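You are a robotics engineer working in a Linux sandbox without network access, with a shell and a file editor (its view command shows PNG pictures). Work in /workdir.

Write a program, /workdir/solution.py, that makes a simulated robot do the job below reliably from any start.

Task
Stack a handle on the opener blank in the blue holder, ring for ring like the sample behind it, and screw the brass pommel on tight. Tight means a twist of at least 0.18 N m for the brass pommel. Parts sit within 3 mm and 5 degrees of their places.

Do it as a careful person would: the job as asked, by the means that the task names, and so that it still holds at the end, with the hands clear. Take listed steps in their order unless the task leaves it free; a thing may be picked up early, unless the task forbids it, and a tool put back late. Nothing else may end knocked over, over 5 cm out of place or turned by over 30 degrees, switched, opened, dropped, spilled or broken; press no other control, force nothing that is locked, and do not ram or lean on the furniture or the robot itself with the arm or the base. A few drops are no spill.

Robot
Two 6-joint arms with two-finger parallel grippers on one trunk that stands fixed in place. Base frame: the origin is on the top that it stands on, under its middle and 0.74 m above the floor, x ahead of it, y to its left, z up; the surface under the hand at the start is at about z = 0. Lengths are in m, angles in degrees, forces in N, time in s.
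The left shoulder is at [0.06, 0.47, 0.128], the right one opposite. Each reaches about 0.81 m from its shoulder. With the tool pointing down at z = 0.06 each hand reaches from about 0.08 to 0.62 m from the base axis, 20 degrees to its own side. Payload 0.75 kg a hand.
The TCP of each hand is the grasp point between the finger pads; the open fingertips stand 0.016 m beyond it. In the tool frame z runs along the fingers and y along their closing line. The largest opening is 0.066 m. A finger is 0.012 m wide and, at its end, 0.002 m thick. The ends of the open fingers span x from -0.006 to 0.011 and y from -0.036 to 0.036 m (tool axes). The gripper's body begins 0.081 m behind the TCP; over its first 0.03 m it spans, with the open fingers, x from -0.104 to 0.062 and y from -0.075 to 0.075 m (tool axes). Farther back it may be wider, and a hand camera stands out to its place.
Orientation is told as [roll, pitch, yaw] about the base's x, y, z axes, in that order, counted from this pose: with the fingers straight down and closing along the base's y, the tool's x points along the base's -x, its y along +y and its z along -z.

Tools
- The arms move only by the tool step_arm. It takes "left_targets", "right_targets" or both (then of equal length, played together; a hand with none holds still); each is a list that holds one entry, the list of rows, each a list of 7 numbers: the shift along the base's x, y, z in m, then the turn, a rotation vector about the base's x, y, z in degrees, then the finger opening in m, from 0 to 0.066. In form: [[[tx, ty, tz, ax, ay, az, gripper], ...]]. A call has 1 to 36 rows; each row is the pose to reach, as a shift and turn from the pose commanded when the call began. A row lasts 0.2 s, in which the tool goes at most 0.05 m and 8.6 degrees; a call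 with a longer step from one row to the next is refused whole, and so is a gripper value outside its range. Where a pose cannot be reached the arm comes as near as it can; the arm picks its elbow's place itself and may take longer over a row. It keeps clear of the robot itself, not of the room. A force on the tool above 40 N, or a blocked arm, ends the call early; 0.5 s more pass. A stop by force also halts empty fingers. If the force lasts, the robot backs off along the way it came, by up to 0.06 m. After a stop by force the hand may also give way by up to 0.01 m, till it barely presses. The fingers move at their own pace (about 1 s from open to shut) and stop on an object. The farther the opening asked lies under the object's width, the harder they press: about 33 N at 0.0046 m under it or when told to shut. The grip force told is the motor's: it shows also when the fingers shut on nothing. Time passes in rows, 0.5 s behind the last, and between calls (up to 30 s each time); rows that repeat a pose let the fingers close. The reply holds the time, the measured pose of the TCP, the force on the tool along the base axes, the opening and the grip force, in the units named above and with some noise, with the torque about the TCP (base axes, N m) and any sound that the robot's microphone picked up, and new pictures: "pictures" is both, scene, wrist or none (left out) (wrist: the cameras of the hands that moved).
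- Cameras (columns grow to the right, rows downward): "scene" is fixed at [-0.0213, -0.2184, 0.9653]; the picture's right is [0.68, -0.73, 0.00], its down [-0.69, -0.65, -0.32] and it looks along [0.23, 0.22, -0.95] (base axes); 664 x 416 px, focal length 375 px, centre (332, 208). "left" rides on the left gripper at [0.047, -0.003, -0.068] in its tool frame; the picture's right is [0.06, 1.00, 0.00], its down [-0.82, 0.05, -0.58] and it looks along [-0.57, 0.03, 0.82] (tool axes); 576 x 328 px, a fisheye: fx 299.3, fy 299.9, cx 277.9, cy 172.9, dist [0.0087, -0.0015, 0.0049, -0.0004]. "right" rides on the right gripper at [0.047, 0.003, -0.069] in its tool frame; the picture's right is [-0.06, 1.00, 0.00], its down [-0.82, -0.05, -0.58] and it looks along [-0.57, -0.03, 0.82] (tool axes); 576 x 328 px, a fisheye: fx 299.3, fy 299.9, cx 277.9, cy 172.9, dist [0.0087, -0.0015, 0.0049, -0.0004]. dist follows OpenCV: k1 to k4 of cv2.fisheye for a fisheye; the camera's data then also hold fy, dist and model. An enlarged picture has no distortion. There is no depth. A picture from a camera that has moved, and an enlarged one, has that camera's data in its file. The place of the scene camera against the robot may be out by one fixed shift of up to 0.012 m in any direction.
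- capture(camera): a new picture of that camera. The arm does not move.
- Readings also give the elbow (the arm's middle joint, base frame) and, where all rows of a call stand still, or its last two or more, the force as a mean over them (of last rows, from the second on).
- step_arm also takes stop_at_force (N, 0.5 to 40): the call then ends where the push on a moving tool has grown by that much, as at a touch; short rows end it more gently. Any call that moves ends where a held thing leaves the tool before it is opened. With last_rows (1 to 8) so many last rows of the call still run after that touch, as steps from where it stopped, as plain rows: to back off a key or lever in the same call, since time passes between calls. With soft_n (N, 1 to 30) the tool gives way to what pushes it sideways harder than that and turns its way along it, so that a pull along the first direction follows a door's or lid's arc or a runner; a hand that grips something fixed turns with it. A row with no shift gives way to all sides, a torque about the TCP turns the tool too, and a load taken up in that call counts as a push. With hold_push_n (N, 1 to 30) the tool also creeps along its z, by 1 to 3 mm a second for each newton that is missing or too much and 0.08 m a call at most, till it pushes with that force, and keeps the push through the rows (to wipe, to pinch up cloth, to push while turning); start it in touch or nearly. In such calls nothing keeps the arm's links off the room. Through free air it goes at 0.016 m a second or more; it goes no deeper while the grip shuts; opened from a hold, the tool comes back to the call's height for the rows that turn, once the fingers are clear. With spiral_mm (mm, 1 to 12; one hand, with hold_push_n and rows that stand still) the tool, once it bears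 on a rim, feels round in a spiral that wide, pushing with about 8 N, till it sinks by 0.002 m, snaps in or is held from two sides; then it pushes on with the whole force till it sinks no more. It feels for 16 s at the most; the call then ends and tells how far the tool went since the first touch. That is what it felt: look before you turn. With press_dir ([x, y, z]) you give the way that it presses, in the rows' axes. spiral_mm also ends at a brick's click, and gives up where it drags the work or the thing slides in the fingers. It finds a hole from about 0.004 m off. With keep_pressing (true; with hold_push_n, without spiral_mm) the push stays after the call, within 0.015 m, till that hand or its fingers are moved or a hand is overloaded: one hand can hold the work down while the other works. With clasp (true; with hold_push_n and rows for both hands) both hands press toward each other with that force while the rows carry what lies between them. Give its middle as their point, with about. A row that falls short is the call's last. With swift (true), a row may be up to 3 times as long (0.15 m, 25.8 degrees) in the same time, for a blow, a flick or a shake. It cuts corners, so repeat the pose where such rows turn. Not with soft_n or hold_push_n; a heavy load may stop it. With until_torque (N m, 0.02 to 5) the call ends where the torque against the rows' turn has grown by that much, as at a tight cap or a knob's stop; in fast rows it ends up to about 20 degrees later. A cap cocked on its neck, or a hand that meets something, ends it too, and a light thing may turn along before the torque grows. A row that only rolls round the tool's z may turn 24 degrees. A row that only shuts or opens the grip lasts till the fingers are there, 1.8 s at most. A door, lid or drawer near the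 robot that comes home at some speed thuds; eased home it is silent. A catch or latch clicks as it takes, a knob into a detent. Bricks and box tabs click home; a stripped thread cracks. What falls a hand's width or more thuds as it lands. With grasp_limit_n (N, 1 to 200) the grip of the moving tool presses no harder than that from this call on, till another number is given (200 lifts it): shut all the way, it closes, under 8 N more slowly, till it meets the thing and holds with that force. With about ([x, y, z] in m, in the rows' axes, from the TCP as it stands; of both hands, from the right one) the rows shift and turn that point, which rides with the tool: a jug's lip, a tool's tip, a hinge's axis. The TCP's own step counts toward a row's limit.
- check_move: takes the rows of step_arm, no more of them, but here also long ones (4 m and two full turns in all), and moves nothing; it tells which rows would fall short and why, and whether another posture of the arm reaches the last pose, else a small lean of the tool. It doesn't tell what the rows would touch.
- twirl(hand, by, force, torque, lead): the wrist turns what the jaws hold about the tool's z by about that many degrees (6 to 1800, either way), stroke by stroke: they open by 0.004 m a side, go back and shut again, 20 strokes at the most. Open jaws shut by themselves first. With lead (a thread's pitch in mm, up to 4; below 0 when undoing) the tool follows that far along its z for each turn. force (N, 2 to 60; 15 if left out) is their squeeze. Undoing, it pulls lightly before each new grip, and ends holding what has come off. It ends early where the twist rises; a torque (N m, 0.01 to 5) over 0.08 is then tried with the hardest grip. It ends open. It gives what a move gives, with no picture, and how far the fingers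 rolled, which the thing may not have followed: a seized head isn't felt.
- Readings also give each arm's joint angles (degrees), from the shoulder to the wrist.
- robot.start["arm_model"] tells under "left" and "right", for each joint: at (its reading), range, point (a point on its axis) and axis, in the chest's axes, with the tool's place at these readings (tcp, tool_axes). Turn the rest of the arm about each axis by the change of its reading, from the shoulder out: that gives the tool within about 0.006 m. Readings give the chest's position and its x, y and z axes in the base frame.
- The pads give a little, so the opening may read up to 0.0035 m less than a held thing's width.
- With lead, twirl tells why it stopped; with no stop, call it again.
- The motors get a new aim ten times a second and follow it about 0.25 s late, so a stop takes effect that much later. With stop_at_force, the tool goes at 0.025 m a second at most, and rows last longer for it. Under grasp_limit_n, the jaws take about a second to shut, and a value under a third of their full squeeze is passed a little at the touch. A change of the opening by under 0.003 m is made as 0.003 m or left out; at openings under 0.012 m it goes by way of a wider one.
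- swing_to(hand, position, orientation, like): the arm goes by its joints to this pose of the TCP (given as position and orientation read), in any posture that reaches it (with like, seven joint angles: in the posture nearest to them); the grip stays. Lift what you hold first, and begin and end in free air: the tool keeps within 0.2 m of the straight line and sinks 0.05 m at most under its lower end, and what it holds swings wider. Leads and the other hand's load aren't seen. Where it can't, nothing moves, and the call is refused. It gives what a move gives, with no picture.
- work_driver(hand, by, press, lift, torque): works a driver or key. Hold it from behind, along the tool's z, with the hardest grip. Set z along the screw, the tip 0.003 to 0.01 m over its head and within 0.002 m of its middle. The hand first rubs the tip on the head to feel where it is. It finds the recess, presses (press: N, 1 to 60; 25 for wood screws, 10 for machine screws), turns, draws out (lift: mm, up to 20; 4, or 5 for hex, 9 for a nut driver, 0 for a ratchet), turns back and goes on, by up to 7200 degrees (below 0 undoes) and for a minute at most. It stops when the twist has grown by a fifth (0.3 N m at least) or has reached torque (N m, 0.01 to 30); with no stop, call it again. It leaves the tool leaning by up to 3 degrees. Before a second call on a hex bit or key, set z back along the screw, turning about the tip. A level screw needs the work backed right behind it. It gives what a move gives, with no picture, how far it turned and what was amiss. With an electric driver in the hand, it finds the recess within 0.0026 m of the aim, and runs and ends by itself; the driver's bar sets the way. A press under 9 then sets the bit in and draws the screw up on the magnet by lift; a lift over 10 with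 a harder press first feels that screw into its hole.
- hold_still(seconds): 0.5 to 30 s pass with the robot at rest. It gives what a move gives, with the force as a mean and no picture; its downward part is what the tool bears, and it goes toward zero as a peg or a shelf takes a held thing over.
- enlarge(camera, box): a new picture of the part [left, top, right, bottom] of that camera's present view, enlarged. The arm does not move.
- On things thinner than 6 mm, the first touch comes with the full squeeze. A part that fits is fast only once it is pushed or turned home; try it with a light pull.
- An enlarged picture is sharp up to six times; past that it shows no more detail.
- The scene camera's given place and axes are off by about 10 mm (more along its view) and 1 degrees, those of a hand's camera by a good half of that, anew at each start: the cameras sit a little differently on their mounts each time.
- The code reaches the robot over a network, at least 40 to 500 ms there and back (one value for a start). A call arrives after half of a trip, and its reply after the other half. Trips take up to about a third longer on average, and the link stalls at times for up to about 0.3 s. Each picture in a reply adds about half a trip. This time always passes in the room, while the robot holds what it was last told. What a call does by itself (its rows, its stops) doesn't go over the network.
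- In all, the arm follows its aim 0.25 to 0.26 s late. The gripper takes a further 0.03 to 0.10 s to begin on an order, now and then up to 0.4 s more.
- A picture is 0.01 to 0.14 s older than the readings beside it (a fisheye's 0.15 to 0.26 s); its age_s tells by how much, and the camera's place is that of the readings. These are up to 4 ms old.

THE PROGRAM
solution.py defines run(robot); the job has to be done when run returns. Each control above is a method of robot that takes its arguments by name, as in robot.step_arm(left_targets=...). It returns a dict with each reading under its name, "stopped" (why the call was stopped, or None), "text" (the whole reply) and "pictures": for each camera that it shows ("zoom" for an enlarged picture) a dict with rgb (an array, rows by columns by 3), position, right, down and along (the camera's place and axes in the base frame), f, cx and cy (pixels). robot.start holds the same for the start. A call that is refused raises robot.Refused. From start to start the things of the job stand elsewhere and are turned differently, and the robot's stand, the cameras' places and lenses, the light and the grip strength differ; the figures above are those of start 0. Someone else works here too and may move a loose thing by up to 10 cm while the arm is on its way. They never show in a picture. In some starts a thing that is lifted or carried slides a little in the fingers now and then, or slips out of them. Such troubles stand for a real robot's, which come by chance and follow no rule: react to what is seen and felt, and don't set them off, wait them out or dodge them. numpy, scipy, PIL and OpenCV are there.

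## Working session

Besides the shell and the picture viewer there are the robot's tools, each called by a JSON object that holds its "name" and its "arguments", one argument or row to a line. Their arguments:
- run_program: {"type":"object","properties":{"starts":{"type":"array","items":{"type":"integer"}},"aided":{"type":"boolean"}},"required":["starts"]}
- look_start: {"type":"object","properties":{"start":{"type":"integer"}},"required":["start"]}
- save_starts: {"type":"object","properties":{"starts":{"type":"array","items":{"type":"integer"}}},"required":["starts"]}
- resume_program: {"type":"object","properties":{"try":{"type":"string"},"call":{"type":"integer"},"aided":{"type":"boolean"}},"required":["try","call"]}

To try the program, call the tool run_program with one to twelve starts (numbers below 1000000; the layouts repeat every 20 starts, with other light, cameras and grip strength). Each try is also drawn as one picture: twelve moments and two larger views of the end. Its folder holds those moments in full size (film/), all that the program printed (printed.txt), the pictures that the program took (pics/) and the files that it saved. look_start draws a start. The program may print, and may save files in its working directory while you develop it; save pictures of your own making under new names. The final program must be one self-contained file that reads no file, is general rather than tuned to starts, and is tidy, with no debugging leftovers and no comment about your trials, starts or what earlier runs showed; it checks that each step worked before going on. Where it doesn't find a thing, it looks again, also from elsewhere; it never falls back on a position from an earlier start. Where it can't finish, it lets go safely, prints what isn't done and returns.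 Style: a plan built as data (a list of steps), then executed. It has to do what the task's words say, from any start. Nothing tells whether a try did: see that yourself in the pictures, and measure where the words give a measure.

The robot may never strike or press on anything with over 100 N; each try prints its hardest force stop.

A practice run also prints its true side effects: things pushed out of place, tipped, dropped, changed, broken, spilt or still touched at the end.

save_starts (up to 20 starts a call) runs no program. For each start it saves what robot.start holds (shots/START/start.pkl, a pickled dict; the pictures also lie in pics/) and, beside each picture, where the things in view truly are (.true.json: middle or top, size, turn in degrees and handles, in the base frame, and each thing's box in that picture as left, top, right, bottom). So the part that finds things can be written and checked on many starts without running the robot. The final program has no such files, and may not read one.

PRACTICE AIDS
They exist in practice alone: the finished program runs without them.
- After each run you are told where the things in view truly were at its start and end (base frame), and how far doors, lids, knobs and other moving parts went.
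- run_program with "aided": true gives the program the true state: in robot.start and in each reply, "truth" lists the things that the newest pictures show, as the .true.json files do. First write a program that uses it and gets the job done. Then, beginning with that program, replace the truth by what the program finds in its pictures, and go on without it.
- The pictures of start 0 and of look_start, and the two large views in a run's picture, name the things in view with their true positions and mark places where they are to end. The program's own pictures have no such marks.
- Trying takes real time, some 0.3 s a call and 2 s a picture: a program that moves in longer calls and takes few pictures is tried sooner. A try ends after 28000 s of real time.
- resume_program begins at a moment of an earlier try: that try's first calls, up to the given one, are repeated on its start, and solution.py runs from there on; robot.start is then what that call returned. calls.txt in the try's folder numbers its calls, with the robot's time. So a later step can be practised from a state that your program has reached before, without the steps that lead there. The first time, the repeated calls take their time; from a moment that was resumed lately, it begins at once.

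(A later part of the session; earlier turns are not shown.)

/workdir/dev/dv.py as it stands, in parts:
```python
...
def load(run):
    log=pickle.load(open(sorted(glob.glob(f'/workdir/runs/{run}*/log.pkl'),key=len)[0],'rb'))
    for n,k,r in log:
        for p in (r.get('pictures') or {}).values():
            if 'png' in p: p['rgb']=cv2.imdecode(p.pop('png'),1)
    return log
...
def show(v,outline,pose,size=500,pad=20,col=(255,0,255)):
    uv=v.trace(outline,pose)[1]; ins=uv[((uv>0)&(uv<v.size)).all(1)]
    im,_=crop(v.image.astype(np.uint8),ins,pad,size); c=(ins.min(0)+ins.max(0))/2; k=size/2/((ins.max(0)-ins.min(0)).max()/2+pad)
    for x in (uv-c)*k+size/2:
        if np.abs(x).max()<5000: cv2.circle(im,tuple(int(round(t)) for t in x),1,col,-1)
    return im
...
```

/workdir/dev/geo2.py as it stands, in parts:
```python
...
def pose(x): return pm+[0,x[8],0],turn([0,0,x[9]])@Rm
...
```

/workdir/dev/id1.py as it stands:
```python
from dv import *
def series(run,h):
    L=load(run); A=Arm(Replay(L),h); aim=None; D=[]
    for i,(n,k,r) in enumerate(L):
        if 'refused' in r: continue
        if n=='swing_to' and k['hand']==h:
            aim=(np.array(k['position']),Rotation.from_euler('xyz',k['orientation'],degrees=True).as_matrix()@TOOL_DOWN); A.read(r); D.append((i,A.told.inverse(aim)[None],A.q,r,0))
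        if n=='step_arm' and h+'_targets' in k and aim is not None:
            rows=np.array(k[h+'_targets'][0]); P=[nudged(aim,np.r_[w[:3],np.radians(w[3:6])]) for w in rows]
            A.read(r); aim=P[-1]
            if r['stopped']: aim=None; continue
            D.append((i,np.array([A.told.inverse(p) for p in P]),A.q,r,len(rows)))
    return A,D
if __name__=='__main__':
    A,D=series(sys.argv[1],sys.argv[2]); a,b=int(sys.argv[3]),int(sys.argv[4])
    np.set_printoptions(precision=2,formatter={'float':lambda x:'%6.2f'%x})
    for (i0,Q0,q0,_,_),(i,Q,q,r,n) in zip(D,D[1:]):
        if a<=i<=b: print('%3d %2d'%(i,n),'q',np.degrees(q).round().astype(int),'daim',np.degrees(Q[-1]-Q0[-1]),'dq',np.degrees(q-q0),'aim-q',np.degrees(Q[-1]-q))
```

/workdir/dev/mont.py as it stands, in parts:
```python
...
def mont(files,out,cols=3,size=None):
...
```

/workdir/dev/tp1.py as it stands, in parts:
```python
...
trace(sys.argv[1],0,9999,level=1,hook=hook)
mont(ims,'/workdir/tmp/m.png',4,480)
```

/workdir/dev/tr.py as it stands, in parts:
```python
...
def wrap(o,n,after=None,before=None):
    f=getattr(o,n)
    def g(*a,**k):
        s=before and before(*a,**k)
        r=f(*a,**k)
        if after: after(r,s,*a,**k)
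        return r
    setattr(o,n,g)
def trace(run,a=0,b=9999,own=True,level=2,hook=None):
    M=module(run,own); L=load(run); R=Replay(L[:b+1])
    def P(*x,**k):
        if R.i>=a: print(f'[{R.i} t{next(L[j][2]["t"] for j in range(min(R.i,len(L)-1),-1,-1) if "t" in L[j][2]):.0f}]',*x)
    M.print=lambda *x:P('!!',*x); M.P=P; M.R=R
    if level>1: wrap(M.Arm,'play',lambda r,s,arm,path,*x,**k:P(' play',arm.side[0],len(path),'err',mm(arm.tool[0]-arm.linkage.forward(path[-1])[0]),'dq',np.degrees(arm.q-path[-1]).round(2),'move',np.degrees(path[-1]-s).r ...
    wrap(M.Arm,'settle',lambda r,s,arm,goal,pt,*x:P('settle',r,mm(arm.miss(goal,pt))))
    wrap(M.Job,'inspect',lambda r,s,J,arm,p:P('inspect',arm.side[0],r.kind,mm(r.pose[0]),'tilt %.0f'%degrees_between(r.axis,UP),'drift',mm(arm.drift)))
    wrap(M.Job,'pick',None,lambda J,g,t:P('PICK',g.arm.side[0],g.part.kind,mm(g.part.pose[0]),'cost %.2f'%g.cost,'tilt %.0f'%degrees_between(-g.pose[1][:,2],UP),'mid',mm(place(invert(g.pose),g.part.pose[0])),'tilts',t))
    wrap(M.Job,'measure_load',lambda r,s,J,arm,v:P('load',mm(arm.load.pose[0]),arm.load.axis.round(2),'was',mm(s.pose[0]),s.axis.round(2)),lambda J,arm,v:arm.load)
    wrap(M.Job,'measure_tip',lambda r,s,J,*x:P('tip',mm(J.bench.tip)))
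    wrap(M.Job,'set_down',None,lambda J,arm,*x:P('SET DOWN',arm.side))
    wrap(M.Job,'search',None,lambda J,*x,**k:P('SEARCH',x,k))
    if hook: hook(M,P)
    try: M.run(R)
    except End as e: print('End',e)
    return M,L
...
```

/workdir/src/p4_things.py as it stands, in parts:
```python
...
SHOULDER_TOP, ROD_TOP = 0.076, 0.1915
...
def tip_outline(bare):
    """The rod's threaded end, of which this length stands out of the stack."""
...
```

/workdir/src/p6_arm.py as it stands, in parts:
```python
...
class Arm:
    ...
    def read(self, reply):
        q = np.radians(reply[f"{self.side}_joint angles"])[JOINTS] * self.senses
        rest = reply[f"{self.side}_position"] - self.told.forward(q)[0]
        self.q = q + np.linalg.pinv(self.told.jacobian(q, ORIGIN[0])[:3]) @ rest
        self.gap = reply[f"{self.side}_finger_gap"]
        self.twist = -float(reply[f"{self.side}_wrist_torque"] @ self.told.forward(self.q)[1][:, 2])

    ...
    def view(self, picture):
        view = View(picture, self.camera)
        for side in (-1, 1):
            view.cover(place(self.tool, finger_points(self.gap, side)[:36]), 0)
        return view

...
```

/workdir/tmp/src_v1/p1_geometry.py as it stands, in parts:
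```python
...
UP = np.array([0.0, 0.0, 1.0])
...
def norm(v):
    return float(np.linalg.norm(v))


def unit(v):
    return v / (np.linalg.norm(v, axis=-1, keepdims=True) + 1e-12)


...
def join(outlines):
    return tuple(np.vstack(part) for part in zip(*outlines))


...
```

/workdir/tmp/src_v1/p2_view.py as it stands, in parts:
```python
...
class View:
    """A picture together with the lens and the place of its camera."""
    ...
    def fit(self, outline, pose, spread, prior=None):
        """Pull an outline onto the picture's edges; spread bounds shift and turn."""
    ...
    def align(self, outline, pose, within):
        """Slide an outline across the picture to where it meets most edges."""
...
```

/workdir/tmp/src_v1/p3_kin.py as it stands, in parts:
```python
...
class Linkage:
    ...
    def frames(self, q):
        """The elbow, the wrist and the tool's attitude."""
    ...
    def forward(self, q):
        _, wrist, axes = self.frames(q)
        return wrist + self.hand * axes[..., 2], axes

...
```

```bash
cd /workdir; cat > dev/id2.py <<'E'
from id1 import *
np.set_printoptions(precision=2,formatter={'float':lambda x:'%6.2f'%x})
import matplotlib; matplotlib.use('Agg')
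E
python3 -c "import matplotlib" ; cat > dev/id2.py <<'E'
from id1 import *
np.set_printoptions(precision=2,formatter={'float':lambda x:'%6.2f'%x})
for run,h in (('016_start1','left'),('016_start1','right')):
    A,D=series(run,h)
    for (i0,Q0,q0,_,_),(i,Q,q,r,n) in zip(D,D[1:]):
        if (h=='left' and 30<i<74) or (h=='right' and i>74): print('%3d %2d'%(i,n),'q',np.degrees(q).round().astype(int),'daim',np.degrees(Q[-1]-Q0[-1]),'aim-q',np.degrees(Q[-1]-q))
E
python3 dev/id2.py | sed 's/\[ */[/g'
```

```text
 31  4 q [-61 -18 145   0  32   3] daim [0.00  -6.85  -3.87   0.65   8.67  -0.70] aim-q [-0.21  -1.43  -0.87   0.74   0.24  -0.95]
 32 12 q [-89   1  92   9  68 -20] daim [-27.68  19.98 -51.87   7.62  35.07 -21.78] aim-q [-0.16  -0.17   0.05  -0.03  -0.22  -0.13]
 34  5 q [-88   1  98   8  62 -20] daim [0.98  -0.39   5.48  -0.45  -5.17   0.12] aim-q [0.13  -0.33  -0.30   0.03   0.02  -0.11]
 35  1 q [-88   1  97   8  64 -20] daim [-0.50   0.00  -1.89   0.18   1.45   0.09] aim-q [-0.17  -0.37  -0.98   0.21  -0.01   0.17]
 36  1 q [-88   1  97   8  63 -19] daim [0.38   0.00   1.20   0.18  -0.81   0.23] aim-q [0.13  -0.36  -0.12   0.20  -0.15  -0.10]
 37  4 q [-88   0  99   8  61 -20] daim [0.10  -2.02   2.04   0.11  -2.34  -0.80] aim-q [0.02  -1.98  -0.02   0.29  -0.09  -0.40]
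 38  9 q [-88   5 110  10  45 -23] daim [-0.62   7.07  10.85   1.66 -15.85  -2.91] aim-q [-0.16   0.00  -0.00   0.14  -0.46   0.09]
 39  1 q [-88   5 110  10  45 -23] daim [0.00   0.00   0.00   0.00   0.00   0.00] aim-q [-0.15  -0.03  -0.12   0.14  -0.17  -0.11]
 41  2 q [-90  -2 115  11  47 -26] daim [-1.97  -8.92   5.66   0.77   1.95  -2.69] aim-q [-0.23  -1.98   0.38   0.11   0.02  -0.10]
 42  9 q [-50 -20 146   2  33   0] daim [40.25 -17.89  30.08  -9.52 -13.72  25.85] aim-q [0.11  -1.05   0.23  -0.07  -0.37  -0.15]
 44  6 q [-49 -12 148   1  25   3] daim [1.30   8.91   2.14  -1.25  -8.58   2.79] aim-q [0.00  -0.08   0.20  -0.26  -0.18   0.13]
 45  1 q [-49 -13 147   1  26   2] daim [0.21   0.00  -1.52  -0.00   1.25   0.02] aim-q [0.08  -0.05  -0.71  -0.24  -0.03   0.25]
 46  1 q [-49 -12 148   0  24   3] daim [-0.17  -0.00   1.59  -0.18  -1.71   0.40] aim-q [-0.05  -0.10   0.23   0.06  -0.38  -0.15]
 47  1 q [-49 -12 148   0  24   3] daim [0.00   0.00   0.00   0.00   0.00   0.00] aim-q [-0.06  -0.09   0.08   0.18  -0.15  -0.35]
 48  4 q [-49 -17 145   1  32   2] daim [0.00  -6.26  -3.89   0.67   8.65  -0.72] aim-q [-0.07  -1.42  -0.86   0.15   0.28  -0.07]
 49 13 q [-88   1  94   8  67 -20] daim [-39.46  19.24 -49.61   7.83  33.61 -22.22] aim-q [-0.22  -0.20   0.27   0.35  -0.58  -0.19]
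 51  4 q [-88   0  98   8  62 -20] daim [0.34  -0.54   3.46  -0.32  -3.96   0.08] aim-q [0.13  -0.34   0.06   0.03  -0.21  -0.11]
 52  3 q [-88   0  99   8  61 -20] daim [0.11   0.12   1.33  -0.07  -1.41  -0.23] aim-q [0.17  -0.24   0.06  -0.03  -0.23  -0.04]
 53  9 q [-88   5 110  10  45 -23] daim [-0.60   5.28  11.13   1.92 -16.24  -2.86] aim-q [-0.21   0.01   0.37   0.30  -0.82  -0.30]
 54  1 q [-88   5 111  10  45 -22] daim [0.00   0.00   0.00   0.00   0.00   0.00] aim-q [-0.18  -0.00  -0.18   0.20  -0.08  -0.40]
 56  2 q [-90  -2 116  10  47 -24] daim [-1.97  -8.94   5.48   0.73   2.25  -2.13] aim-q [-0.39  -2.09   0.33   0.63  -0.06  -0.73]
 57  7 q [-72  -8 134   2  33   1] daim [18.52  -5.44  18.09  -9.30 -14.36  25.16] aim-q [0.07  -1.22  -0.14   0.21  -0.20  -0.37]
 59  6 q [-71  -1 135   1  26   3] daim [1.52   7.91   0.77  -1.09  -6.85   2.55] aim-q [0.07  -0.02  -0.50  -0.26  -0.39   0.08]
 60  1 q [-71  -1 135   1  27   3] daim [0.17  -0.00  -1.24   0.01   1.44  -0.00] aim-q [0.21  -0.08  -0.98  -0.26   0.50   0.08]
 61  1 q [-71  -1 135   1  27   2] daim [0.14  -0.00   0.29  -0.46   0.42   0.44] aim-q [0.38  -0.06  -0.55  -0.81   0.38   0.92]
 62  1 q [-70  -1 135   0  26   3] daim [0.16  -0.00   1.30  -0.54  -1.72   0.83] aim-q [0.23  -0.11   0.30  -0.56  -0.50   0.65]
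 63  1 q [-70  -1 135   0  26   4] daim [0.00   0.00   0.00   0.00   0.00   0.00] aim-q [0.14  -0.10  -0.03  -0.16   0.08   0.05]
 64  4 q [-70  -5 133   0  33   3] daim [0.00  -5.47  -3.44   0.65   7.25  -0.71] aim-q [0.01  -1.69  -0.92  -0.02   0.46   0.04]
 65 11 q [-88   1  94   8  67 -19] daim [-18.30   7.19 -37.75   8.03  33.86 -22.61] aim-q [-0.10  -0.22   0.18   0.22  -0.39  -0.17]
 67  4 q [-88   0  98   8  63 -20] daim [0.60  -0.36   3.64   0.05  -4.36  -0.33] aim-q [0.18  -0.28  -0.21   0.16  -0.00   0.00]
 68  1 q [-88   0  97   8  63 -19] daim [-0.49  -0.00  -1.45  -0.23   0.95   0.46] aim-q [-0.12  -0.29  -1.01   0.03   0.17   0.36]
 69  4 q [-88   1  99   9  61 -20] daim [0.40   0.19   2.75   0.33  -2.58  -0.43] aim-q [0.18  -0.21   0.15  -0.04  -0.40   0.03]
 70  9 q [-88   5 109  10  46 -22] daim [-0.57   5.21  11.18   1.62 -16.23  -2.85] aim-q [-0.05   0.49   0.73  -0.01  -1.03  -0.52]
 71  1 q [-88   6 110  10  45 -22] daim [0.00   0.00   0.00   0.00   0.00   0.00] aim-q [-0.08  -0.13  -0.12  -0.12   0.05  -0.02]
 73  2 q [-90  -2 115  11  47 -24] daim [-2.02  -9.36   5.04   0.94   2.37  -1.62] aim-q [-0.03  -2.15   0.28  -0.05   0.28   0.05]
 75 17 q [100 -19 145  -4  33   2] daim [99.97   7.08  47.92  -3.51 -73.04   1.81] aim-q [0.16   0.11   0.07   0.32  -0.07  -0.04]
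 77  5 q [100 -11 146  -3  25   1] daim [0.18   7.67   0.61   0.65  -8.17   0.23] aim-q [0.19   0.09   0.12  -0.35  -0.42   0.49]
 78  1 q [100 -11 146  -3  25   2] daim [0.03   0.37   0.16  -0.22  -0.53   0.01] aim-q [0.21   0.10   0.23  -0.57  -0.47   0.49]
 79  1 q [100 -10 146  -3  25   1] daim [0.00   0.00   0.00   0.00   0.00   0.00] aim-q [0.20  -0.02   0.18  -0.47  -0.36   0.49]
 80  4 q [100 -16 143  -3  33   1] daim [0.00  -6.63  -3.71  -0.12   8.26   0.14] aim-q [0.08  -1.43  -0.75  -0.57  -0.13   0.73]
 81 11 q [62  -4 136  -4  29   2] daim [-38.70  12.93  -6.45  -0.42  -4.34  -0.31] aim-q [-0.21  -0.02  -0.02   0.38  -0.37  -0.28]
 82  3 q [61  -1 137  -3  23   2] daim [-0.03   3.44   1.37   1.13  -5.07  -0.57] aim-q [-0.04  -0.03   0.10   0.74  -0.20  -0.65]
 83  5 q [62   0 138  -3  21   2] daim [0.38   1.90   0.66  -0.00  -2.56   0.00] aim-q [0.03   0.76   0.17   0.82  -0.34  -0.85]
 84  1 q [62   0 138  -3  21   2] daim [0.00   0.00   0.00   0.00   0.00   0.00] aim-q [0.01   0.78   0.15   0.43  -0.26  -0.75]
 85  3 q [62  -7 138  -3  28   2] daim [-0.05  -9.80  -0.61  -0.28   7.64   0.68] aim-q [-0.06  -1.59  -0.52   0.25   0.24  -0.16]
 86  7 q [86 -32 154  -3  37   1] daim [24.42 -24.36  17.20  -0.38   8.58  -0.58] aim-q [0.01  -1.05   0.23  -0.06   0.13   0.15]
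 88  6 q [86 -22 156  -4  27   3] daim [0.01  10.91   1.38  -0.20 -10.60   0.91] aim-q [-0.14   0.27   0.19   0.46  -0.58  -0.64]
 89  1 q [86 -22 156  -4  26   3] daim [-0.35   0.44   0.20   0.28  -0.64  -0.28] aim-q [-0.35   0.23   0.21   0.72  -0.42  -0.71]
 90  1 q [86 -22 156  -3  26   2] daim [0.00   0.00   0.00   0.00   0.00   0.00] aim-q [-0.11   0.21   0.12   0.13  -0.30  -0.01]
 91  4 q [86 -28 153  -3  35   2] daim [-0.00  -7.31  -4.29   0.01   9.66  -0.02] aim-q [-0.08  -1.24  -0.76   0.06   0.18  -0.13]
 92 16 q [80  27  56  13  87 -54] daim [-6.09  56.23 -97.80  16.38  51.96 -55.90] aim-q [-0.13   0.06  -1.50   0.35   0.53  -0.23]
 94  5 q [80  25  62  14  81 -56] daim [0.98  -3.51   7.85   0.47  -6.18  -2.18] aim-q [0.20  -1.15   0.09   0.10   0.18  -0.41]
 95  5 q [80  28  58  13  85 -55] daim [-0.23   3.52  -4.77  -0.68   4.44   1.28] aim-q [-0.05  -0.23  -0.98  -0.09   0.23   0.07]
 97  4 q [80  26  63  13  80 -56] daim [-0.08  -3.91   6.73   0.59  -6.11  -1.66] aim-q [-0.11  -2.78   0.35   0.41  -0.63  -0.50]
 98  4 q [80  26  66  13  78 -57] daim [0.05  -0.30   2.13   0.32  -2.17  -0.81] aim-q [-0.08  -2.62   0.06   0.63  -0.19  -0.31]
 99  8 q [80  26  77  16  65 -62] daim [-0.34   4.85  11.78   1.54 -13.69  -4.81] aim-q [-0.02   1.44   0.61  -0.52  -0.91  -0.32]
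100  1 q [80  28  78  16  64 -62] daim [0.00   0.00   0.00   0.00   0.00   0.00] aim-q [0.14   0.13  -0.12  -0.31  -0.05   0.28]
102  2 q [76  22  82  17  65 -66] daim [-3.77  -8.38   4.28   1.59   1.53  -3.95] aim-q [-0.27  -2.53   0.25   0.56   0.06  -0.37]Traceback (most recent call last):
  File "<string>", line 1, in <module>
    import matplotlib
ModuleNotFoundError: No module named 'matplotlib'
```

```bash
cd /workdir; cat > dev/id3.py <<'E'
from id1 import *
np.set_printoptions(precision=2,formatter={'float':lambda x:'%6.2f'%x})
R=[]
for ri,(run,h) in enumerate((('016_start1','left'),('016_start1','right'),('016_start3','left'),('016_start3','right'),('013_start3','left'),('015_start3','left'))):
    A,D=series(run,h)
    for (i0,Q0,q0,_,_),(i,Q,q,r,n) in zip(D,D[1:]):
        if n==0: continue
        el,wr,ax=A.told.frames(q); out=np.array([np.cos(q[0]),np.sin(q[0]),0]); tcp=A.told.forward(q)[0]
        f=[(el-A.told.shoulder)@out,(wr-el)@out,(tcp-wr)@out]
        allQ=np.vstack([Q0[-1],Q]); d=np.degrees(np.diff(allQ,axis=0)); 
        for j in range(6):
            mv=np.flatnonzero(np.abs(d[:,j])>.01)
            if not len(mv): continue
            last=d[mv[-1],j]; dq=np.degrees(q-q0)[j]
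            if abs(dq)>(.1 if j==0 else .3) and np.sign(dq)==np.sign(last): R.append((ri,i,j,np.sign(last),abs(last),len(d)-1-mv[-1],np.degrees(Q[-1]-q)[j],*f,tcp[2],np.degrees(q[4])))
R=np.array(R)
for j in range(6):
  for s in (1,-1):
    D=R[(R[:,2]==j)&(R[:,3]==s)&(R[:,4]<3)&((R[:,11]>40)|(j not in(3,5)))]
    X=np.c_[np.ones(len(D)),D[:,7:10]] if j in(1,2,4) else np.ones((len(D),1))
    sol=least_squares(lambda x:X@x-D[:,6],np.zeros(X.shape[1]),loss='cauchy',f_scale=.1); r=X@sol.x-D[:,6]
    print('J',j+1,s,len(D),sol.x,'mad %.2f'%np.median(abs(r)),'p80 %.2f'%np.percentile(abs(r),80),'by run',[round(-np.median(r[D[:,0]==k]),2) if (D[:,0]==k).any() else None for k in range(6)])
E
python3 dev/id3.py | sed 's/np.float64//g'
```

```text
J 1 1 55 [  0.12] mad 0.06 p80 0.12 by run [(0.06), (0.05), (-0.01), (-0.06), (0.06), (0.06)]
J 1 -1 67 [ -0.13] mad 0.06 p80 0.13 by run [(-0.03), (-0.11), (0.02), (-0.08), (0.03), (0.03)]
J 2 1 70 [  0.69  -1.41  -2.23  -1.61] mad 0.07 p80 0.28 by run [(-0.02), (0.03), (0.0), (0.02), (-0.03), (-0.03)]
J 2 -1 72 [ -0.23  -4.94  -4.53  -1.98] mad 0.08 p80 0.16 by run [(0.05), (-0.05), (0.0), (-0.04), (-0.03), (-0.03)]
J 3 1 97 [  0.17  -0.35  -0.29   0.60] mad 0.10 p80 0.25 by run [(0.01), (-0.01), (0.02), (0.03), (0.01), (0.01)]
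J 3 -1 61 [  0.02   1.49  -3.12  -1.32] mad 0.10 p80 0.26 by run [(-0.05), (-0.05), (0.03), (-0.05), (0.18), (0.18)]
J 4 1 40 [  0.09] mad 0.14 p80 0.25 by run [(0.02), (-0.01), (-0.01), (0.28), (-0.0), (-0.0)]
J 4 -1 17 [ -0.13] mad 0.08 p80 0.19 by run [(-0.05), (0.14), (-0.03), (0.07), (0.06), (0.06)]
J 5 1 58 [ -0.08  -0.04   1.02  -0.73] mad 0.12 p80 0.26 by run [(0.13), (0.02), (-0.02), (0.34), (-0.01), (-0.01)]
J 5 -1 114 [ -0.11  -0.51  -0.25  -2.38] mad 0.14 p80 0.30 by run [(0.01), (-0.02), (0.03), (0.03), (-0.07), (-0.07)]
J 6 1 29 [  0.07] mad 0.15 p80 0.23 by run [(-0.01), (0.11), (0.02), (-0.03), (-0.13), (-0.13)]
J 6 -1 56 [ -0.20] mad 0.15 p80 0.25 by run [(0.05), (-0.12), (0.04), (-0.04), (-0.02), (-0.02)]
```

```bash
cd /workdir; cat > dev/tp2.py <<'E'
# collect rod-end pictures
from tr import *
import copy
D=[]
for run in sys.argv[1:]:
    def hook(M,P):
        def aft(r,s,J,*a):
            v=[x for x in a if isinstance(x,M.View)][0]
            D.append(dict(run=run,i=M.R.i,rgb=v.image.astype(np.uint8),focal=v.focal,centre=v.centre,pose=v.pose,covered=v.covered.copy(),prior=s,old=J.bench.tip.copy(),top=J.bench.stack_top))
        wrap(M.Job,'measure_tip',aft,lambda J,*a:J.bench.tip.copy())
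    try: trace(run,9999,9999,level=1,hook=hook)
    except Exception as e: print(run,'ERR',repr(e))
    print(run,len(D))
pickle.dump(D,open('/workdir/tmp/tips.pkl','wb'))
E
python3 dev/tp2.py 016_start1 016_start3 013_start3 011_start2 011_start3 009_start0 009_start7 007_start0 007_start1 2>&1 | tail -20
```

```text
016_start1 5
016_start3 14
013_start3 ERR AttributeError("module 'm' has no attribute 'Job'")
013_start3 14
011_start2 ERR AttributeError("module 'm' has no attribute 'Job'")
011_start2 14
011_start3 ERR AttributeError("module 'm' has no attribute 'Job'")
011_start3 14
009_start0 ERR AttributeError("module 'm' has no attribute 'Job'")
009_start0 14
009_start7 ERR AttributeError("module 'm' has no attribute 'Job'")
009_start7 14
007_start0 ERR AttributeError("module 'm' has no attribute 'Job'")
007_start0 14
007_start1 ERR AttributeError("module 'm' has no attribute 'Job'")
007_start1 14
```

```bash
cd /workdir; for r in 013_start3 011_start2 009_start0 007_start0; do echo == $r; grep -n "^class \|tip_outline\|def run" runs/$r/solution.py; done; cat dev/mont.py
```

```text
== 013_start3
142:class Fit:
150:class View:
298:class Linkage:
447:def tip_outline(bare):
485:class Fixture:
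514:class Grid:
559:class Setback(Exception):
563:class Halt(Setback):
602:class Arm:
810:class Part:
844:class Bench:
1078:class Sighting:
1087:class Survey:
1306:class Grasp:
1351:class Hands(Survey):
1490:        outline, sight = tip_outline(ROD_TOP - bench.stack_top), unit(bench.tip - view.pose[0])
1548:def run(robot):
1575:class _Rec:
1586:def run(robot):
== 011_start2
142:class Fit:
150:class View:
298:class Linkage:
447:def tip_outline(bare):
485:class Fixture:
514:class Grid:
559:class Setback(Exception):
598:class Arm:
784:class Part:
818:class Bench:
1052:class Sighting:
1061:class Survey:
1279:class Grasp:
1324:class Hands(Survey):
1463:        outline, sight = tip_outline(ROD_TOP - bench.stack_top), unit(bench.tip - view.pose[0])
1521:def run(robot):
1538:class _Rec:
1549:def run(robot):
== 009_start0
141:class Fit:
149:class View:
295:class Linkage:
442:def tip_outline(bare):
480:class Fixture:
509:class Grid:
554:class Setback(Exception):
593:class Arm:
777:class Part:
807:class Bench:
989:class Sighting:
998:class Survey:
1214:class Grasp:
1259:class Hands(Survey):
1398:        outline, sight = tip_outline(ROD_TOP - bench.stack_top), unit(bench.tip - view.pose[0])
1455:def run(robot):
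1470:class _Rec:
1481:def run(robot):
== 007_start0
141:class Fit:
149:class View:
295:class Linkage:
416:def tip_outline(bare):
454:class Fixture:
484:class Grid:
533:class Setback(Exception):
572:class Arm:
756:class Part:
786:class Bench:
938:class Sighting:
947:class Survey:
1163:class Grasp:
1208:class Hands(Survey):
1345:        outline, sight = tip_outline(ROD_TOP - bench.stack_top), unit(bench.tip - view.pose[0])
1402:def run(robot):
1417:class _Rec:
1428:def run(robot):
import sys
from PIL import Image, ImageDraw
def mont(files,out,cols=3,size=None):
    ims=[Image.open(f).convert('RGB') if isinstance(f,str) else Image.fromarray(f) for f in files]
    if size: ims=[i.resize((size,int(i.height*size/i.width)),Image.LANCZOS) for i in ims]
    w=max(i.width for i in ims); h=max(i.height for i in ims)
    W=Image.new('RGB',(w*min(cols,len(ims)),h*((len(ims)+cols-1)//cols)))
    for k,i in enumerate(ims):
        ImageDraw.Draw(i).text((3,3),files[k].split('/')[-1] if isinstance(files[k],str) else str(k),fill='yellow')
        W.paste(i,(w*(k%cols),h*(k//cols)))
    W.save(out)
if __name__=='__main__':
    mont(sys.argv[4:],sys.argv[1],int(sys.argv[2]),int(sys.argv[3]) or None)
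```

```bash
cd /workdir; sed -i "s/wrap(M.Job,'measure_tip',aft,lambda J,\*a:J.bench.tip.copy())/wrap(getattr(M,'Job',M.Hands),'measure_tip',aft,lambda J,*a:J.bench.tip.copy())/; s/try: trace(run,9999,9999,level=1,hook=hook)/try: M=module(run); M.R=Replay(load(run)); M.print=lambda *a,**k:None; hook(M,None); M.run(M.R)\n    except End: pass/" dev/tp2.py; grep -n "def measure_tip" runs/009_start0/solution.py runs/007_start0/solution.py;  python3 dev/tp2.py 016_start1 016_start3 013_start3 011_start2 011_start3 009_start0 009_start7 007_start0 007_start1 2>&1 | tail -20
```

```text
runs/009_start0/solution.py:1395:    def measure_tip(self, view):
runs/007_start0/solution.py:1342:    def measure_tip(self, view):
016_start1 5
016_start3 14
013_start3 ERR Setback('the brass pommel has left the fingers')
013_start3 16
011_start2 19
011_start3 20
009_start0 ERR Setback("the brass ferrule isn't where it was")
009_start0 20
009_start7 ERR Setback('stopped in row 4 (left hand): the held thing left the tool; the commanded pose is now the measured one')
009_start7 24
007_start0 ERR ValueError('min() iterable argument is empty')
007_start0 24
007_start1 ERR Setback('the right arm has no free way')
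007_start1 24
```

```bash
cd /workdir; cat > dev/tp3.py <<'E'
from dv import *
D=pickle.load(open('/workdir/tmp/tips.pkl','rb'))
def mk(d):
    v=View(dict(rgb=d['rgb'],f=d['focal'][0],fy=d['focal'][1],cx=d['centre'][0],cy=d['centre'][1],right=[1,0,0],down=[0,1,0],along=[0,0,1],position=[0,0,0]),d['pose']); v.covered=d['covered']; return v
def ending(outline):
    def ghost(eye):
        side=unit(np.cross(UP,eye)); pts=np.array([s*.003*side+z*UP for s in(-1,1) for z in np.arange(.001,.009,.0003)])
        return join([outline(eye),(pts,np.tile(side,(len(pts),1)))])
    return ghost
def tipfit(view,tip,top):
    outline,sight=tip_outline(ROD_TOP-top),unit(tip-view.pose[0]); fits=[]
    for depth in (0,.005,-.005,.01,-.01):
        start,sc=view.align(ending(outline),(tip+depth*sight,np.eye(3)),.014)
        f=view.fit(outline,start,[.01,.01,.004,.01,.01,.001]); f.sc=sc; f.sc2=view.align(ending(outline),f.pose,0)[1]; fits.append(f)
    return max(fits,key=lambda f:f.sc2),fits
if __name__=='__main__':
  ims=[]; rng=np.random.default_rng(0)
  for d in D:
    v=mk(d); f,fits=tipfit(v,d['prior'],d['top']); o=tip_outline(ROD_TOP-d['top'])
    alt=[tipfit(v,f.pose[0]+rng.uniform(-.007,.007,3),d['top'])[0].pose[0]-f.pose[0] for _ in range(5)]
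    print(d['run'],d['i'],(f.pose[0]*1e3).round(1),'old',((d['old']-f.pose[0])*1e3).round(1),'sup %.2f seen %.2f sc %.2f'%(f.support,f.seen,f.sc2),'alts',np.round([norm(a)*1e3 for a in alt],1))
    im=show(v,o,f.pose,320,40); cv2.putText(im,f"{d['run']} {d['i']}",(5,25),0,.6,(255,0,255),2); ims.append(im)
  mont(ims,'/workdir/tmp/m.png',6)
E
python3 dev/tp3.py
```

```text
016_start1 33 [ 99.8  56.5 197.3] old [  0.1  -0.3 -12.6] sup 0.91 seen 1.00 sc 0.40 alts [0. 0. 0. 0. 0.]
016_start1 50 [ 99.8  55.9 184.3] old [-0.2  0.3  0.5] sup 0.78 seen 1.00 sc 0.43 alts [0.  1.5 0.5 0.1 0.2]
016_start1 66 [100.1  55.5 184.1] old [-0.  0.  0.] sup 0.82 seen 1.00 sc 0.46 alts [0.9 0.2 0.1 0.3 0.2]
016_start1 93 [ 93.6  54.5 187.2] old [ -0.   -0.2 -16.5] sup 0.93 seen 0.55 sc 0.28 alts [0.1 7.5 9.5 0.  0. ]
016_start1 96 [ 93.   54.4 163.9] old [ 0.1 -0.1  0.2] sup 0.69 seen 0.94 sc 0.39 alts [0.3 0.2 0.2 0.  0. ]
016_start3 56 [295.9 -94.8 198. ] old [ 0. -0. -0.] sup 0.95 seen 1.00 sc 0.52 alts [0.  0.1 0.  0.  0. ]
016_start3 60 [295.4 -93.4 204.4] old [ 0.4 -1.1 -6.3] sup 0.67 seen 1.00 sc 0.35 alts [ 1.5  1.3 17.6  0.4 15.3]
016_start3 62 [295.6 -93.9 197.6] old [-0.  0.  0.] sup 0.96 seen 1.00 sc 0.54 alts [0. 0. 0. 0. 0.]
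016_start3 78 [295.3 -94.6 198.4] old [-0.  0.  0.] sup 0.95 seen 1.00 sc 0.55 alts [0. 0. 0. 0. 0.]
016_start3 94 [295.7 -94.3 198.2] old [ 0. -0. -0.] sup 0.95 seen 1.00 sc 0.55 alts [0.  0.  0.  0.  0.1]
016_start3 102 [296.2 -94.5 197.7] old [-0.  0.  0.] sup 0.93 seen 1.00 sc 0.49 alts [0. 0. 0. 0. 0.]
016_start3 154 [296.1 -93.8 198. ] old [-0.   0.1  0.1] sup 0.90 seen 1.00 sc 0.35 alts [0.1 0.  0.  0.1 0.1]
016_start3 158 [295.8 -94.5 198.3] old [-0.   0.   0.1] sup 0.94 seen 1.00 sc 0.32 alts [21.9  0.   0.1  0.   0. ]
016_start3 163 [295.8 -94.2 198. ] old [-0.  0.  0.] sup 0.94 seen 1.00 sc 0.36 alts [ 0.1  0.   0.1 27.1 27.1]
013_start3 28 [296.5 -95.7 191.4] old [-0.2 -0.2  1. ] sup 0.87 seen 0.81 sc 0.45 alts [1.1 0.5 0.5 0.2 1. ]
013_start3 30 [296.  -96.7 195.1] old [ 0.2  0.2 -0.7] sup 0.80 seen 1.00 sc 0.54 alts [0.9 0.3 0.3 0.8 0.2]
011_start2 25 [191.6  -2.  194.5] old [-0.1  0.1 -0.4] sup 0.91 seen 1.00 sc 0.46 alts [0.4 0.1 0.2 0.  0.1]
011_start2 27 [185.8  -1.4 179.5] old [ 4.4 -0.1 15.4] sup 0.56 seen 1.00 sc 0.64 alts [23.  19.6  2.5  2.1  5.6]
011_start2 30 [193.5  -1.2 183.8] old [-1.8 -0.2 11.1] sup 0.53 seen 1.00 sc 0.58 alts [15.5 12.6  0.   1.1 13.2]
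011_start3 26 [298.2 -96.8 193.5] old [ 0.   0.  -0.1] sup 0.88 seen 0.88 sc 0.51 alts [0.  1.  0.  0.  1.1]
009_start7 26 [147.8  98.8 193.8] old [ 0.  -0.1 -0.1] sup 0.96 seen 1.00 sc 0.56 alts [0.  0.1 0.1 0.  0. ]
009_start7 28 [165.   92.  197.9] old [-17.    6.9  -4.4] sup 0.51 seen 0.89 sc 0.36 alts [ 1.2  1.2 23.1  1.8  1. ]
009_start7 43 [148.9  98.9 193.9] old [ 0.  -0.1 -0.1] sup 0.98 seen 1.00 sc 0.46 alts [0. 0. 0. 0. 0.]
009_start7 58 [147.8  99.2 194. ] old [ 0.  -0.1 -0.2] sup 0.98 seen 1.00 sc 0.72 alts [0.1 0.  0.2 0.1 0.2]
```

View /workdir/tmp/m.png

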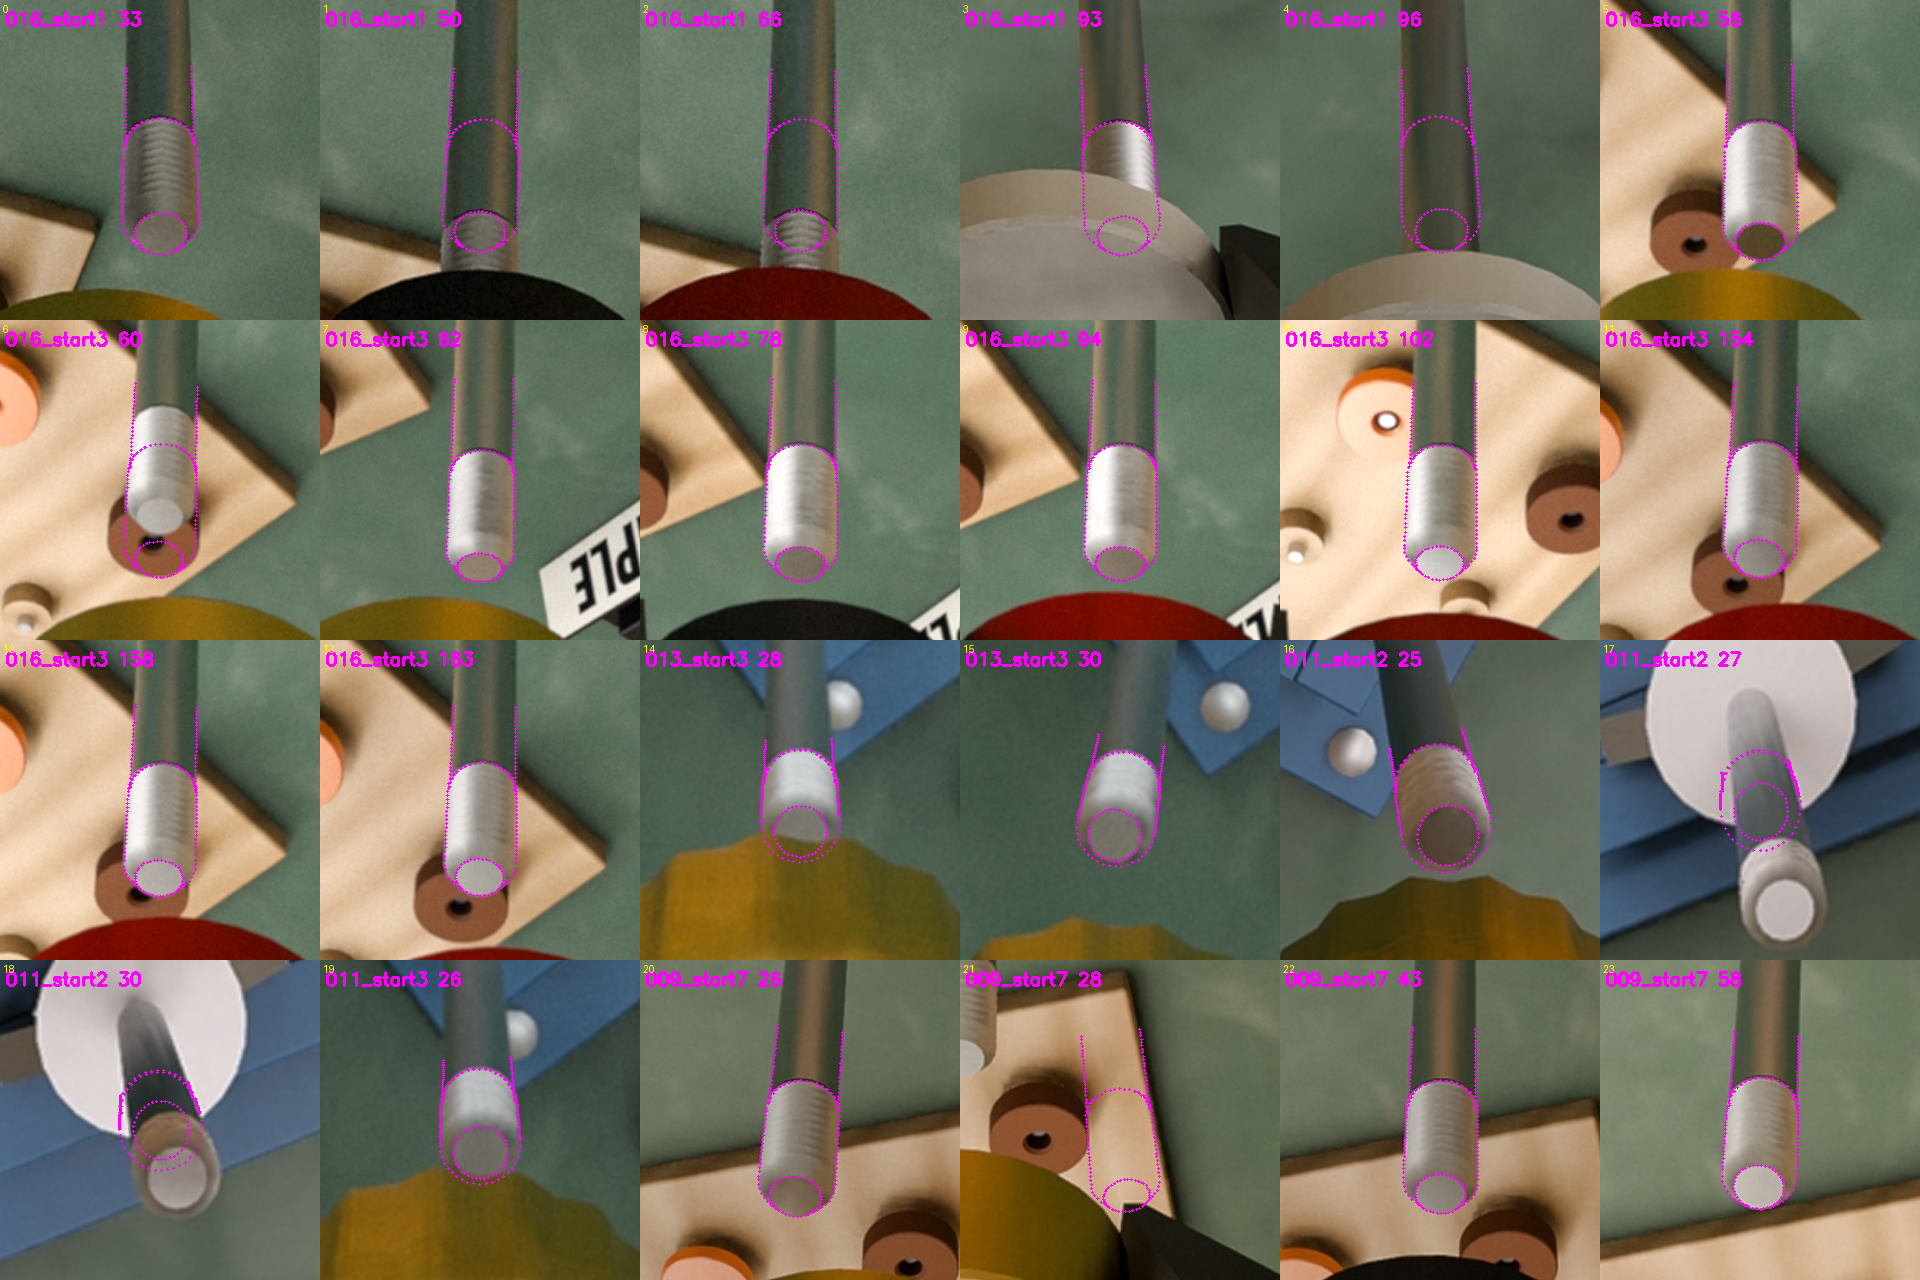

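```bash
cd /workdir; cat > dev/tp4.py <<'E'
from tp3 import *
def tipfit(view,tip,top):
    outline,sight=tip_outline(ROD_TOP-top),unit(tip-view.pose[0])
    def best(starts): return max((view.fit(outline,s,[.01,.01,.004,.01,.01,.001]) for s in starts),key=lambda f:f.support*min(1,f.seen+.55))
    f=best(view.align(outline,(tip+depth*sight,np.eye(3)),.012)[0] for depth in (0,.005,-.005,.01,-.01))
    return best([f.pose,*(view.align(outline,(f.pose[0]+rise*UP,np.eye(3)),.002)[0] for rise in (-.012,-.008,-.004,.004,.008,.012))])
ims=[]; rng=np.random.default_rng(0)
for d in D:
    v=mk(d); t=time.time(); f=tipfit(v,d['prior'],d['top']); t=time.time()-t; o=tip_outline(ROD_TOP-d['top'])
    alt=[tipfit(v,f.pose[0]+rng.uniform(-.008,.008,3),d['top']).pose[0]-f.pose[0] for _ in range(8)]
    print(d['run'],d['i'],(f.pose[0]*1e3).round(1),'old',((d['old']-f.pose[0])*1e3).round(1),'sup %.2f seen %.2f t %.2f'%(f.support,f.seen,t),'alts',np.round([norm(a)*1e3 for a in alt],1))
E
python3 dev/tp4.py
```

```text
016_start1 33 [ 99.9  56.5 197.2] old [  0.1  -0.3 -12.5] sup 0.91 seen 1.00 t 0.12 alts [0.  0.1 0.  0.1 0.1 0.1 0.  0.1]
016_start1 50 [ 99.7  56.2 189.8] old [-0. -0. -5.] sup 0.83 seen 0.77 t 0.12 alts [0. 0. 0. 0. 0. 0. 0. 0.]
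016_start1 66 [ 99.7  56.3 191.4] old [ 0.3 -0.8 -7.3] sup 0.86 seen 0.67 t 0.13 alts [0.5 0.  0.1 0.  0.5 0.1 0.1 0. ]
016_start1 93 [ 93.6  54.5 187.2] old [ -0.   -0.2 -16.5] sup 0.94 seen 0.55 t 0.13 alts [0.  0.  0.  0.  0.3 0.1 0.2 0. ]
016_start1 96 [ 92.8  54.8 166.5] old [ 0.3 -0.5 -2.4] sup 0.74 seen 0.76 t 0.12 alts [1.3 1.2 0.8 1.  0.2 0.8 0.1 0.8]
016_start3 56 [296.  -94.9 197.8] old [-0.1  0.1  0.1] sup 0.95 seen 1.00 t 0.11 alts [0.2 0.  0.  0.2 0.  0.2 0.  0. ]
016_start3 60 [295.8 -94.5 198.2] old [ 0. -0. -0.] sup 0.94 seen 1.00 t 0.11 alts [0. 0. 0. 0. 0. 0. 0. 0.]
016_start3 62 [295.6 -93.9 197.6] old [-0.  0.  0.] sup 0.96 seen 1.00 t 0.11 alts [0. 0. 0. 0. 0. 0. 0. 0.]
016_start3 78 [295.3 -94.5 198.4] old [ 0. -0. -0.] sup 0.96 seen 1.00 t 0.11 alts [0. 0. 0. 0. 0. 0. 0. 0.]
016_start3 94 [295.7 -94.3 198.2] old [ 0. -0. -0.] sup 0.95 seen 1.00 t 0.11 alts [0. 0. 0. 0. 0. 0. 0. 0.]
016_start3 102 [296.2 -94.5 197.7] old [-0.  0.  0.] sup 0.93 seen 1.00 t 0.11 alts [0.  0.  0.  0.  0.  0.  0.2 0. ]
016_start3 154 [296.  -93.7 198.1] old [-0.  0. -0.] sup 0.91 seen 1.00 t 0.11 alts [0. 0. 0. 0. 0. 0. 0. 0.]
016_start3 158 [295.8 -94.4 198.4] old [ 0. -0. -0.] sup 0.95 seen 1.00 t 0.10 alts [0. 0. 0. 0. 0. 0. 0. 0.]
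016_start3 163 [295.8 -94.2 198.1] old [ 0. -0. -0.] sup 0.94 seen 1.00 t 0.10 alts [0. 0. 0. 0. 0. 0. 0. 0.]
013_start3 28 [296.1 -96.2 193.6] old [ 0.2  0.3 -1.2] sup 0.88 seen 0.80 t 0.10 alts [0.1 0.6 0.1 0.9 1.3 0.1 0.2 0.1]
013_start3 30 [296.  -96.7 195. ] old [ 0.2  0.2 -0.7] sup 0.80 seen 1.00 t 0.10 alts [0.6 0.6 0.7 0.7 0.7 0.  0.6 0.6]
011_start2 25 [191.6  -2.  194.4] old [-0.1  0.1 -0.3] sup 0.92 seen 1.00 t 0.11 alts [0. 0. 0. 0. 0. 0. 0. 0.]
011_start2 27 [189.9  -1.4 196.3] old [ 0.3 -0.  -1.4] sup 0.94 seen 1.00 t 0.10 alts [0.  0.  0.  0.  0.  0.  0.  0.3]
011_start2 30 [192.   -1.5 196.5] old [-0.3  0.  -1.7] sup 0.95 seen 1.00 t 0.10 alts [0.  0.  0.  0.  0.  0.6 0.  0. ]
011_start3 26 [298.  -97.1 194.6] old [ 0.2  0.3 -1.2] sup 0.89 seen 0.87 t 0.10 alts [0. 0. 0. 0. 0. 0. 0. 0.]
009_start7 26 [147.8  98.8 193.7] old [ 0.  -0.1 -0.1] sup 0.97 seen 1.00 t 0.11 alts [0. 0. 0. 0. 0. 0. 0. 0.]
009_start7 28 [148.   98.9 193.6] old [ 0.  -0.  -0.1] sup 0.97 seen 1.00 t 0.11 alts [0. 0. 0. 0. 0. 0. 0. 0.]
009_start7 43 [148.9  98.9 193.8] old [ 0.  -0.1 -0.1] sup 0.98 seen 1.00 t 0.11 alts [0. 0. 0. 0. 0. 0. 0. 0.]
009_start7 58 [147.8  99.2 194. ] old [ 0.  -0.1 -0.2] sup 0.98 seen 1.00 t 0.11 alts [0. 0. 0. 0. 0. 0. 0. 0.]
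```

```bash
cd /workdir; cat >> dev/id3.py <<'E'
print()
for j in (1,2,4):
  for s in (1,-1):
    D=R[(R[:,2]==j)&(R[:,3]==s)&(R[:,4]<3)]
    for name,X in (('1,r,h',np.c_[np.ones(len(D)),D[:,7]+D[:,8],D[:,9]]),('1,r+h/2',np.c_[np.ones(len(D)),D[:,7]+D[:,8]+D[:,9]/2]),('1,f,h',np.c_[np.ones(len(D)),D[:,8],D[:,9]]),('1,h',np.c_[np.ones(len(D)),D[:,9]]),('1',np.ones((len(D),1)))):
        sol=least_squares(lambda x:X@x-D[:,6],np.zeros(X.shape[1]),loss='cauchy',f_scale=.1); r=X@sol.x-D[:,6]
        print('J',j+1,s,name,sol.x,'mad %.2f'%np.median(abs(r)),'p80 %.2f'%np.percentile(abs(r),80))
    print('   ranges e',D[:,7].min().round(2),D[:,7].max().round(2),'f',D[:,8].min().round(2),D[:,8].max().round(2),'h',D[:,9].min().round(2),D[:,9].max().round(2))
E
python3 dev/id3.py | tail -36
```

```text
J 2 1 1,r,h [  0.49  -1.58  -0.85] mad 0.07 p80 0.30
J 2 1 1,r+h/2 [  0.49  -1.58] mad 0.07 p80 0.30
J 2 1 1,f,h [  1.25  -4.17  -4.35] mad 0.11 p80 0.28
J 2 1 1,h [  0.04  -0.92] mad 0.11 p80 0.36
J 2 1 1 [ -0.03] mad 0.12 p80 0.36
   ranges e -0.07 0.25 f 0.2 0.3 h -0.01 0.11
J 2 -1 1,r,h [ -0.13  -4.84  -2.27] mad 0.08 p80 0.16
J 2 -1 1,r+h/2 [ -0.13  -4.81] mad 0.08 p80 0.16
J 2 -1 1,f,h [  3.99 -18.03 -17.58] mad 0.13 p80 0.40
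J 2 -1 1,h [ -1.18  -6.46] mad 0.18 p80 0.92
J 2 -1 1 [ -1.74] mad 0.50 p80 0.92
   ranges e -0.13 0.24 f 0.22 0.3 h -0.0 0.11
J 3 1 1,r,h [  0.18  -0.33   0.54] mad 0.10 p80 0.26
J 3 1 1,r+h/2 [  0.21  -0.25] mad 0.11 p80 0.25
J 3 1 1,f,h [  0.27  -0.54  -0.07] mad 0.11 p80 0.24
J 3 1 1,h [  0.10   0.42] mad 0.11 p80 0.24
J 3 1 1 [  0.13] mad 0.11 p80 0.24
   ranges e -0.13 0.24 f 0.2 0.3 h -0.0 0.11
J 3 -1 1,r,h [ -1.08   0.59   2.27] mad 0.10 p80 0.26
J 3 -1 1,r+h/2 [ -0.91   0.55] mad 0.11 p80 0.29
J 3 -1 1,f,h [ -0.96   0.16   2.51] mad 0.13 p80 0.23
J 3 -1 1,h [ -0.91   2.41] mad 0.13 p80 0.23
J 3 -1 1 [ -0.72] mad 0.13 p80 0.26
   ranges e -0.09 0.25 f 0.21 0.3 h -0.01 0.1
J 5 1 1,r,h [  0.20   0.10  -1.52] mad 0.12 p80 0.26
J 5 1 1,r+h/2 [  0.21  -0.22] mad 0.12 p80 0.25
J 5 1 1,f,h [ -0.05   0.93  -0.84] mad 0.12 p80 0.26
J 5 1 1,h [  0.23  -1.46] mad 0.11 p80 0.25
J 5 1 1 [  0.14] mad 0.12 p80 0.26
   ranges e -0.11 0.24 f 0.21 0.3 h -0.0 0.1
J 5 -1 1,r,h [ -0.05  -0.45  -2.59] mad 0.14 p80 0.30
J 5 -1 1,r+h/2 [ -0.10  -0.75] mad 0.16 p80 0.30
J 5 -1 1,f,h [  0.06  -0.78  -3.49] mad 0.14 p80 0.32
J 5 -1 1,h [ -0.16  -2.95] mad 0.15 p80 0.33
J 5 -1 1 [ -0.38] mad 0.18 p80 0.34
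   ranges e -0.13 0.24 f 0.2 0.3 h -0.01 0.11
```

```bash
cd /workdir; cat > dev/id4.py <<'E'
exec(open('/workdir/dev/id3.py').read().split('for j in range(6):\n  for s')[0])
def model(D):
    h=D[9]; reach=D[7]+D[8]+h/2; j=int(D[2])
    return [0,.18-3.2*reach,-.33,0,.03-2.2*h,0][j]+D[3]*[.14,.31+1.62*reach,.45,.12,.2+.7*abs(h),.13][j]
for gain in (0,.15,.3,.5):
    out=[[] for _ in range(6)]
    for ri in range(5):
        b=np.zeros((2,6))
        for D in R[R[:,0]==ri]:
            j,s=int(D[2]),int(D[3]>0); e=D[6]-model(D)-b[s,j]
            if D[4]<1.5: out[j].append(e)
            b[s,j]+=gain*np.clip(e,-.3,.3)
    print(gain,'mad',np.array([np.median(np.abs(o)) for o in out]),'p80',np.array([np.percentile(np.abs(o),80) for o in out]))
E
python3 dev/id4.py
```

```text
0 mad [  0.06   0.08   0.11   0.18   0.14   0.21] p80 [  0.12   0.23   0.23   0.48   0.31   0.46]
0.15 mad [  0.06   0.08   0.11   0.23   0.14   0.22] p80 [  0.11   0.24   0.22   0.49   0.31   0.45]
0.3 mad [  0.06   0.08   0.11   0.26   0.13   0.21] p80 [  0.12   0.25   0.21   0.46   0.32   0.48]
0.5 mad [  0.06   0.09   0.11   0.26   0.15   0.25] p80 [  0.14   0.27   0.22   0.46   0.31   0.52]
```

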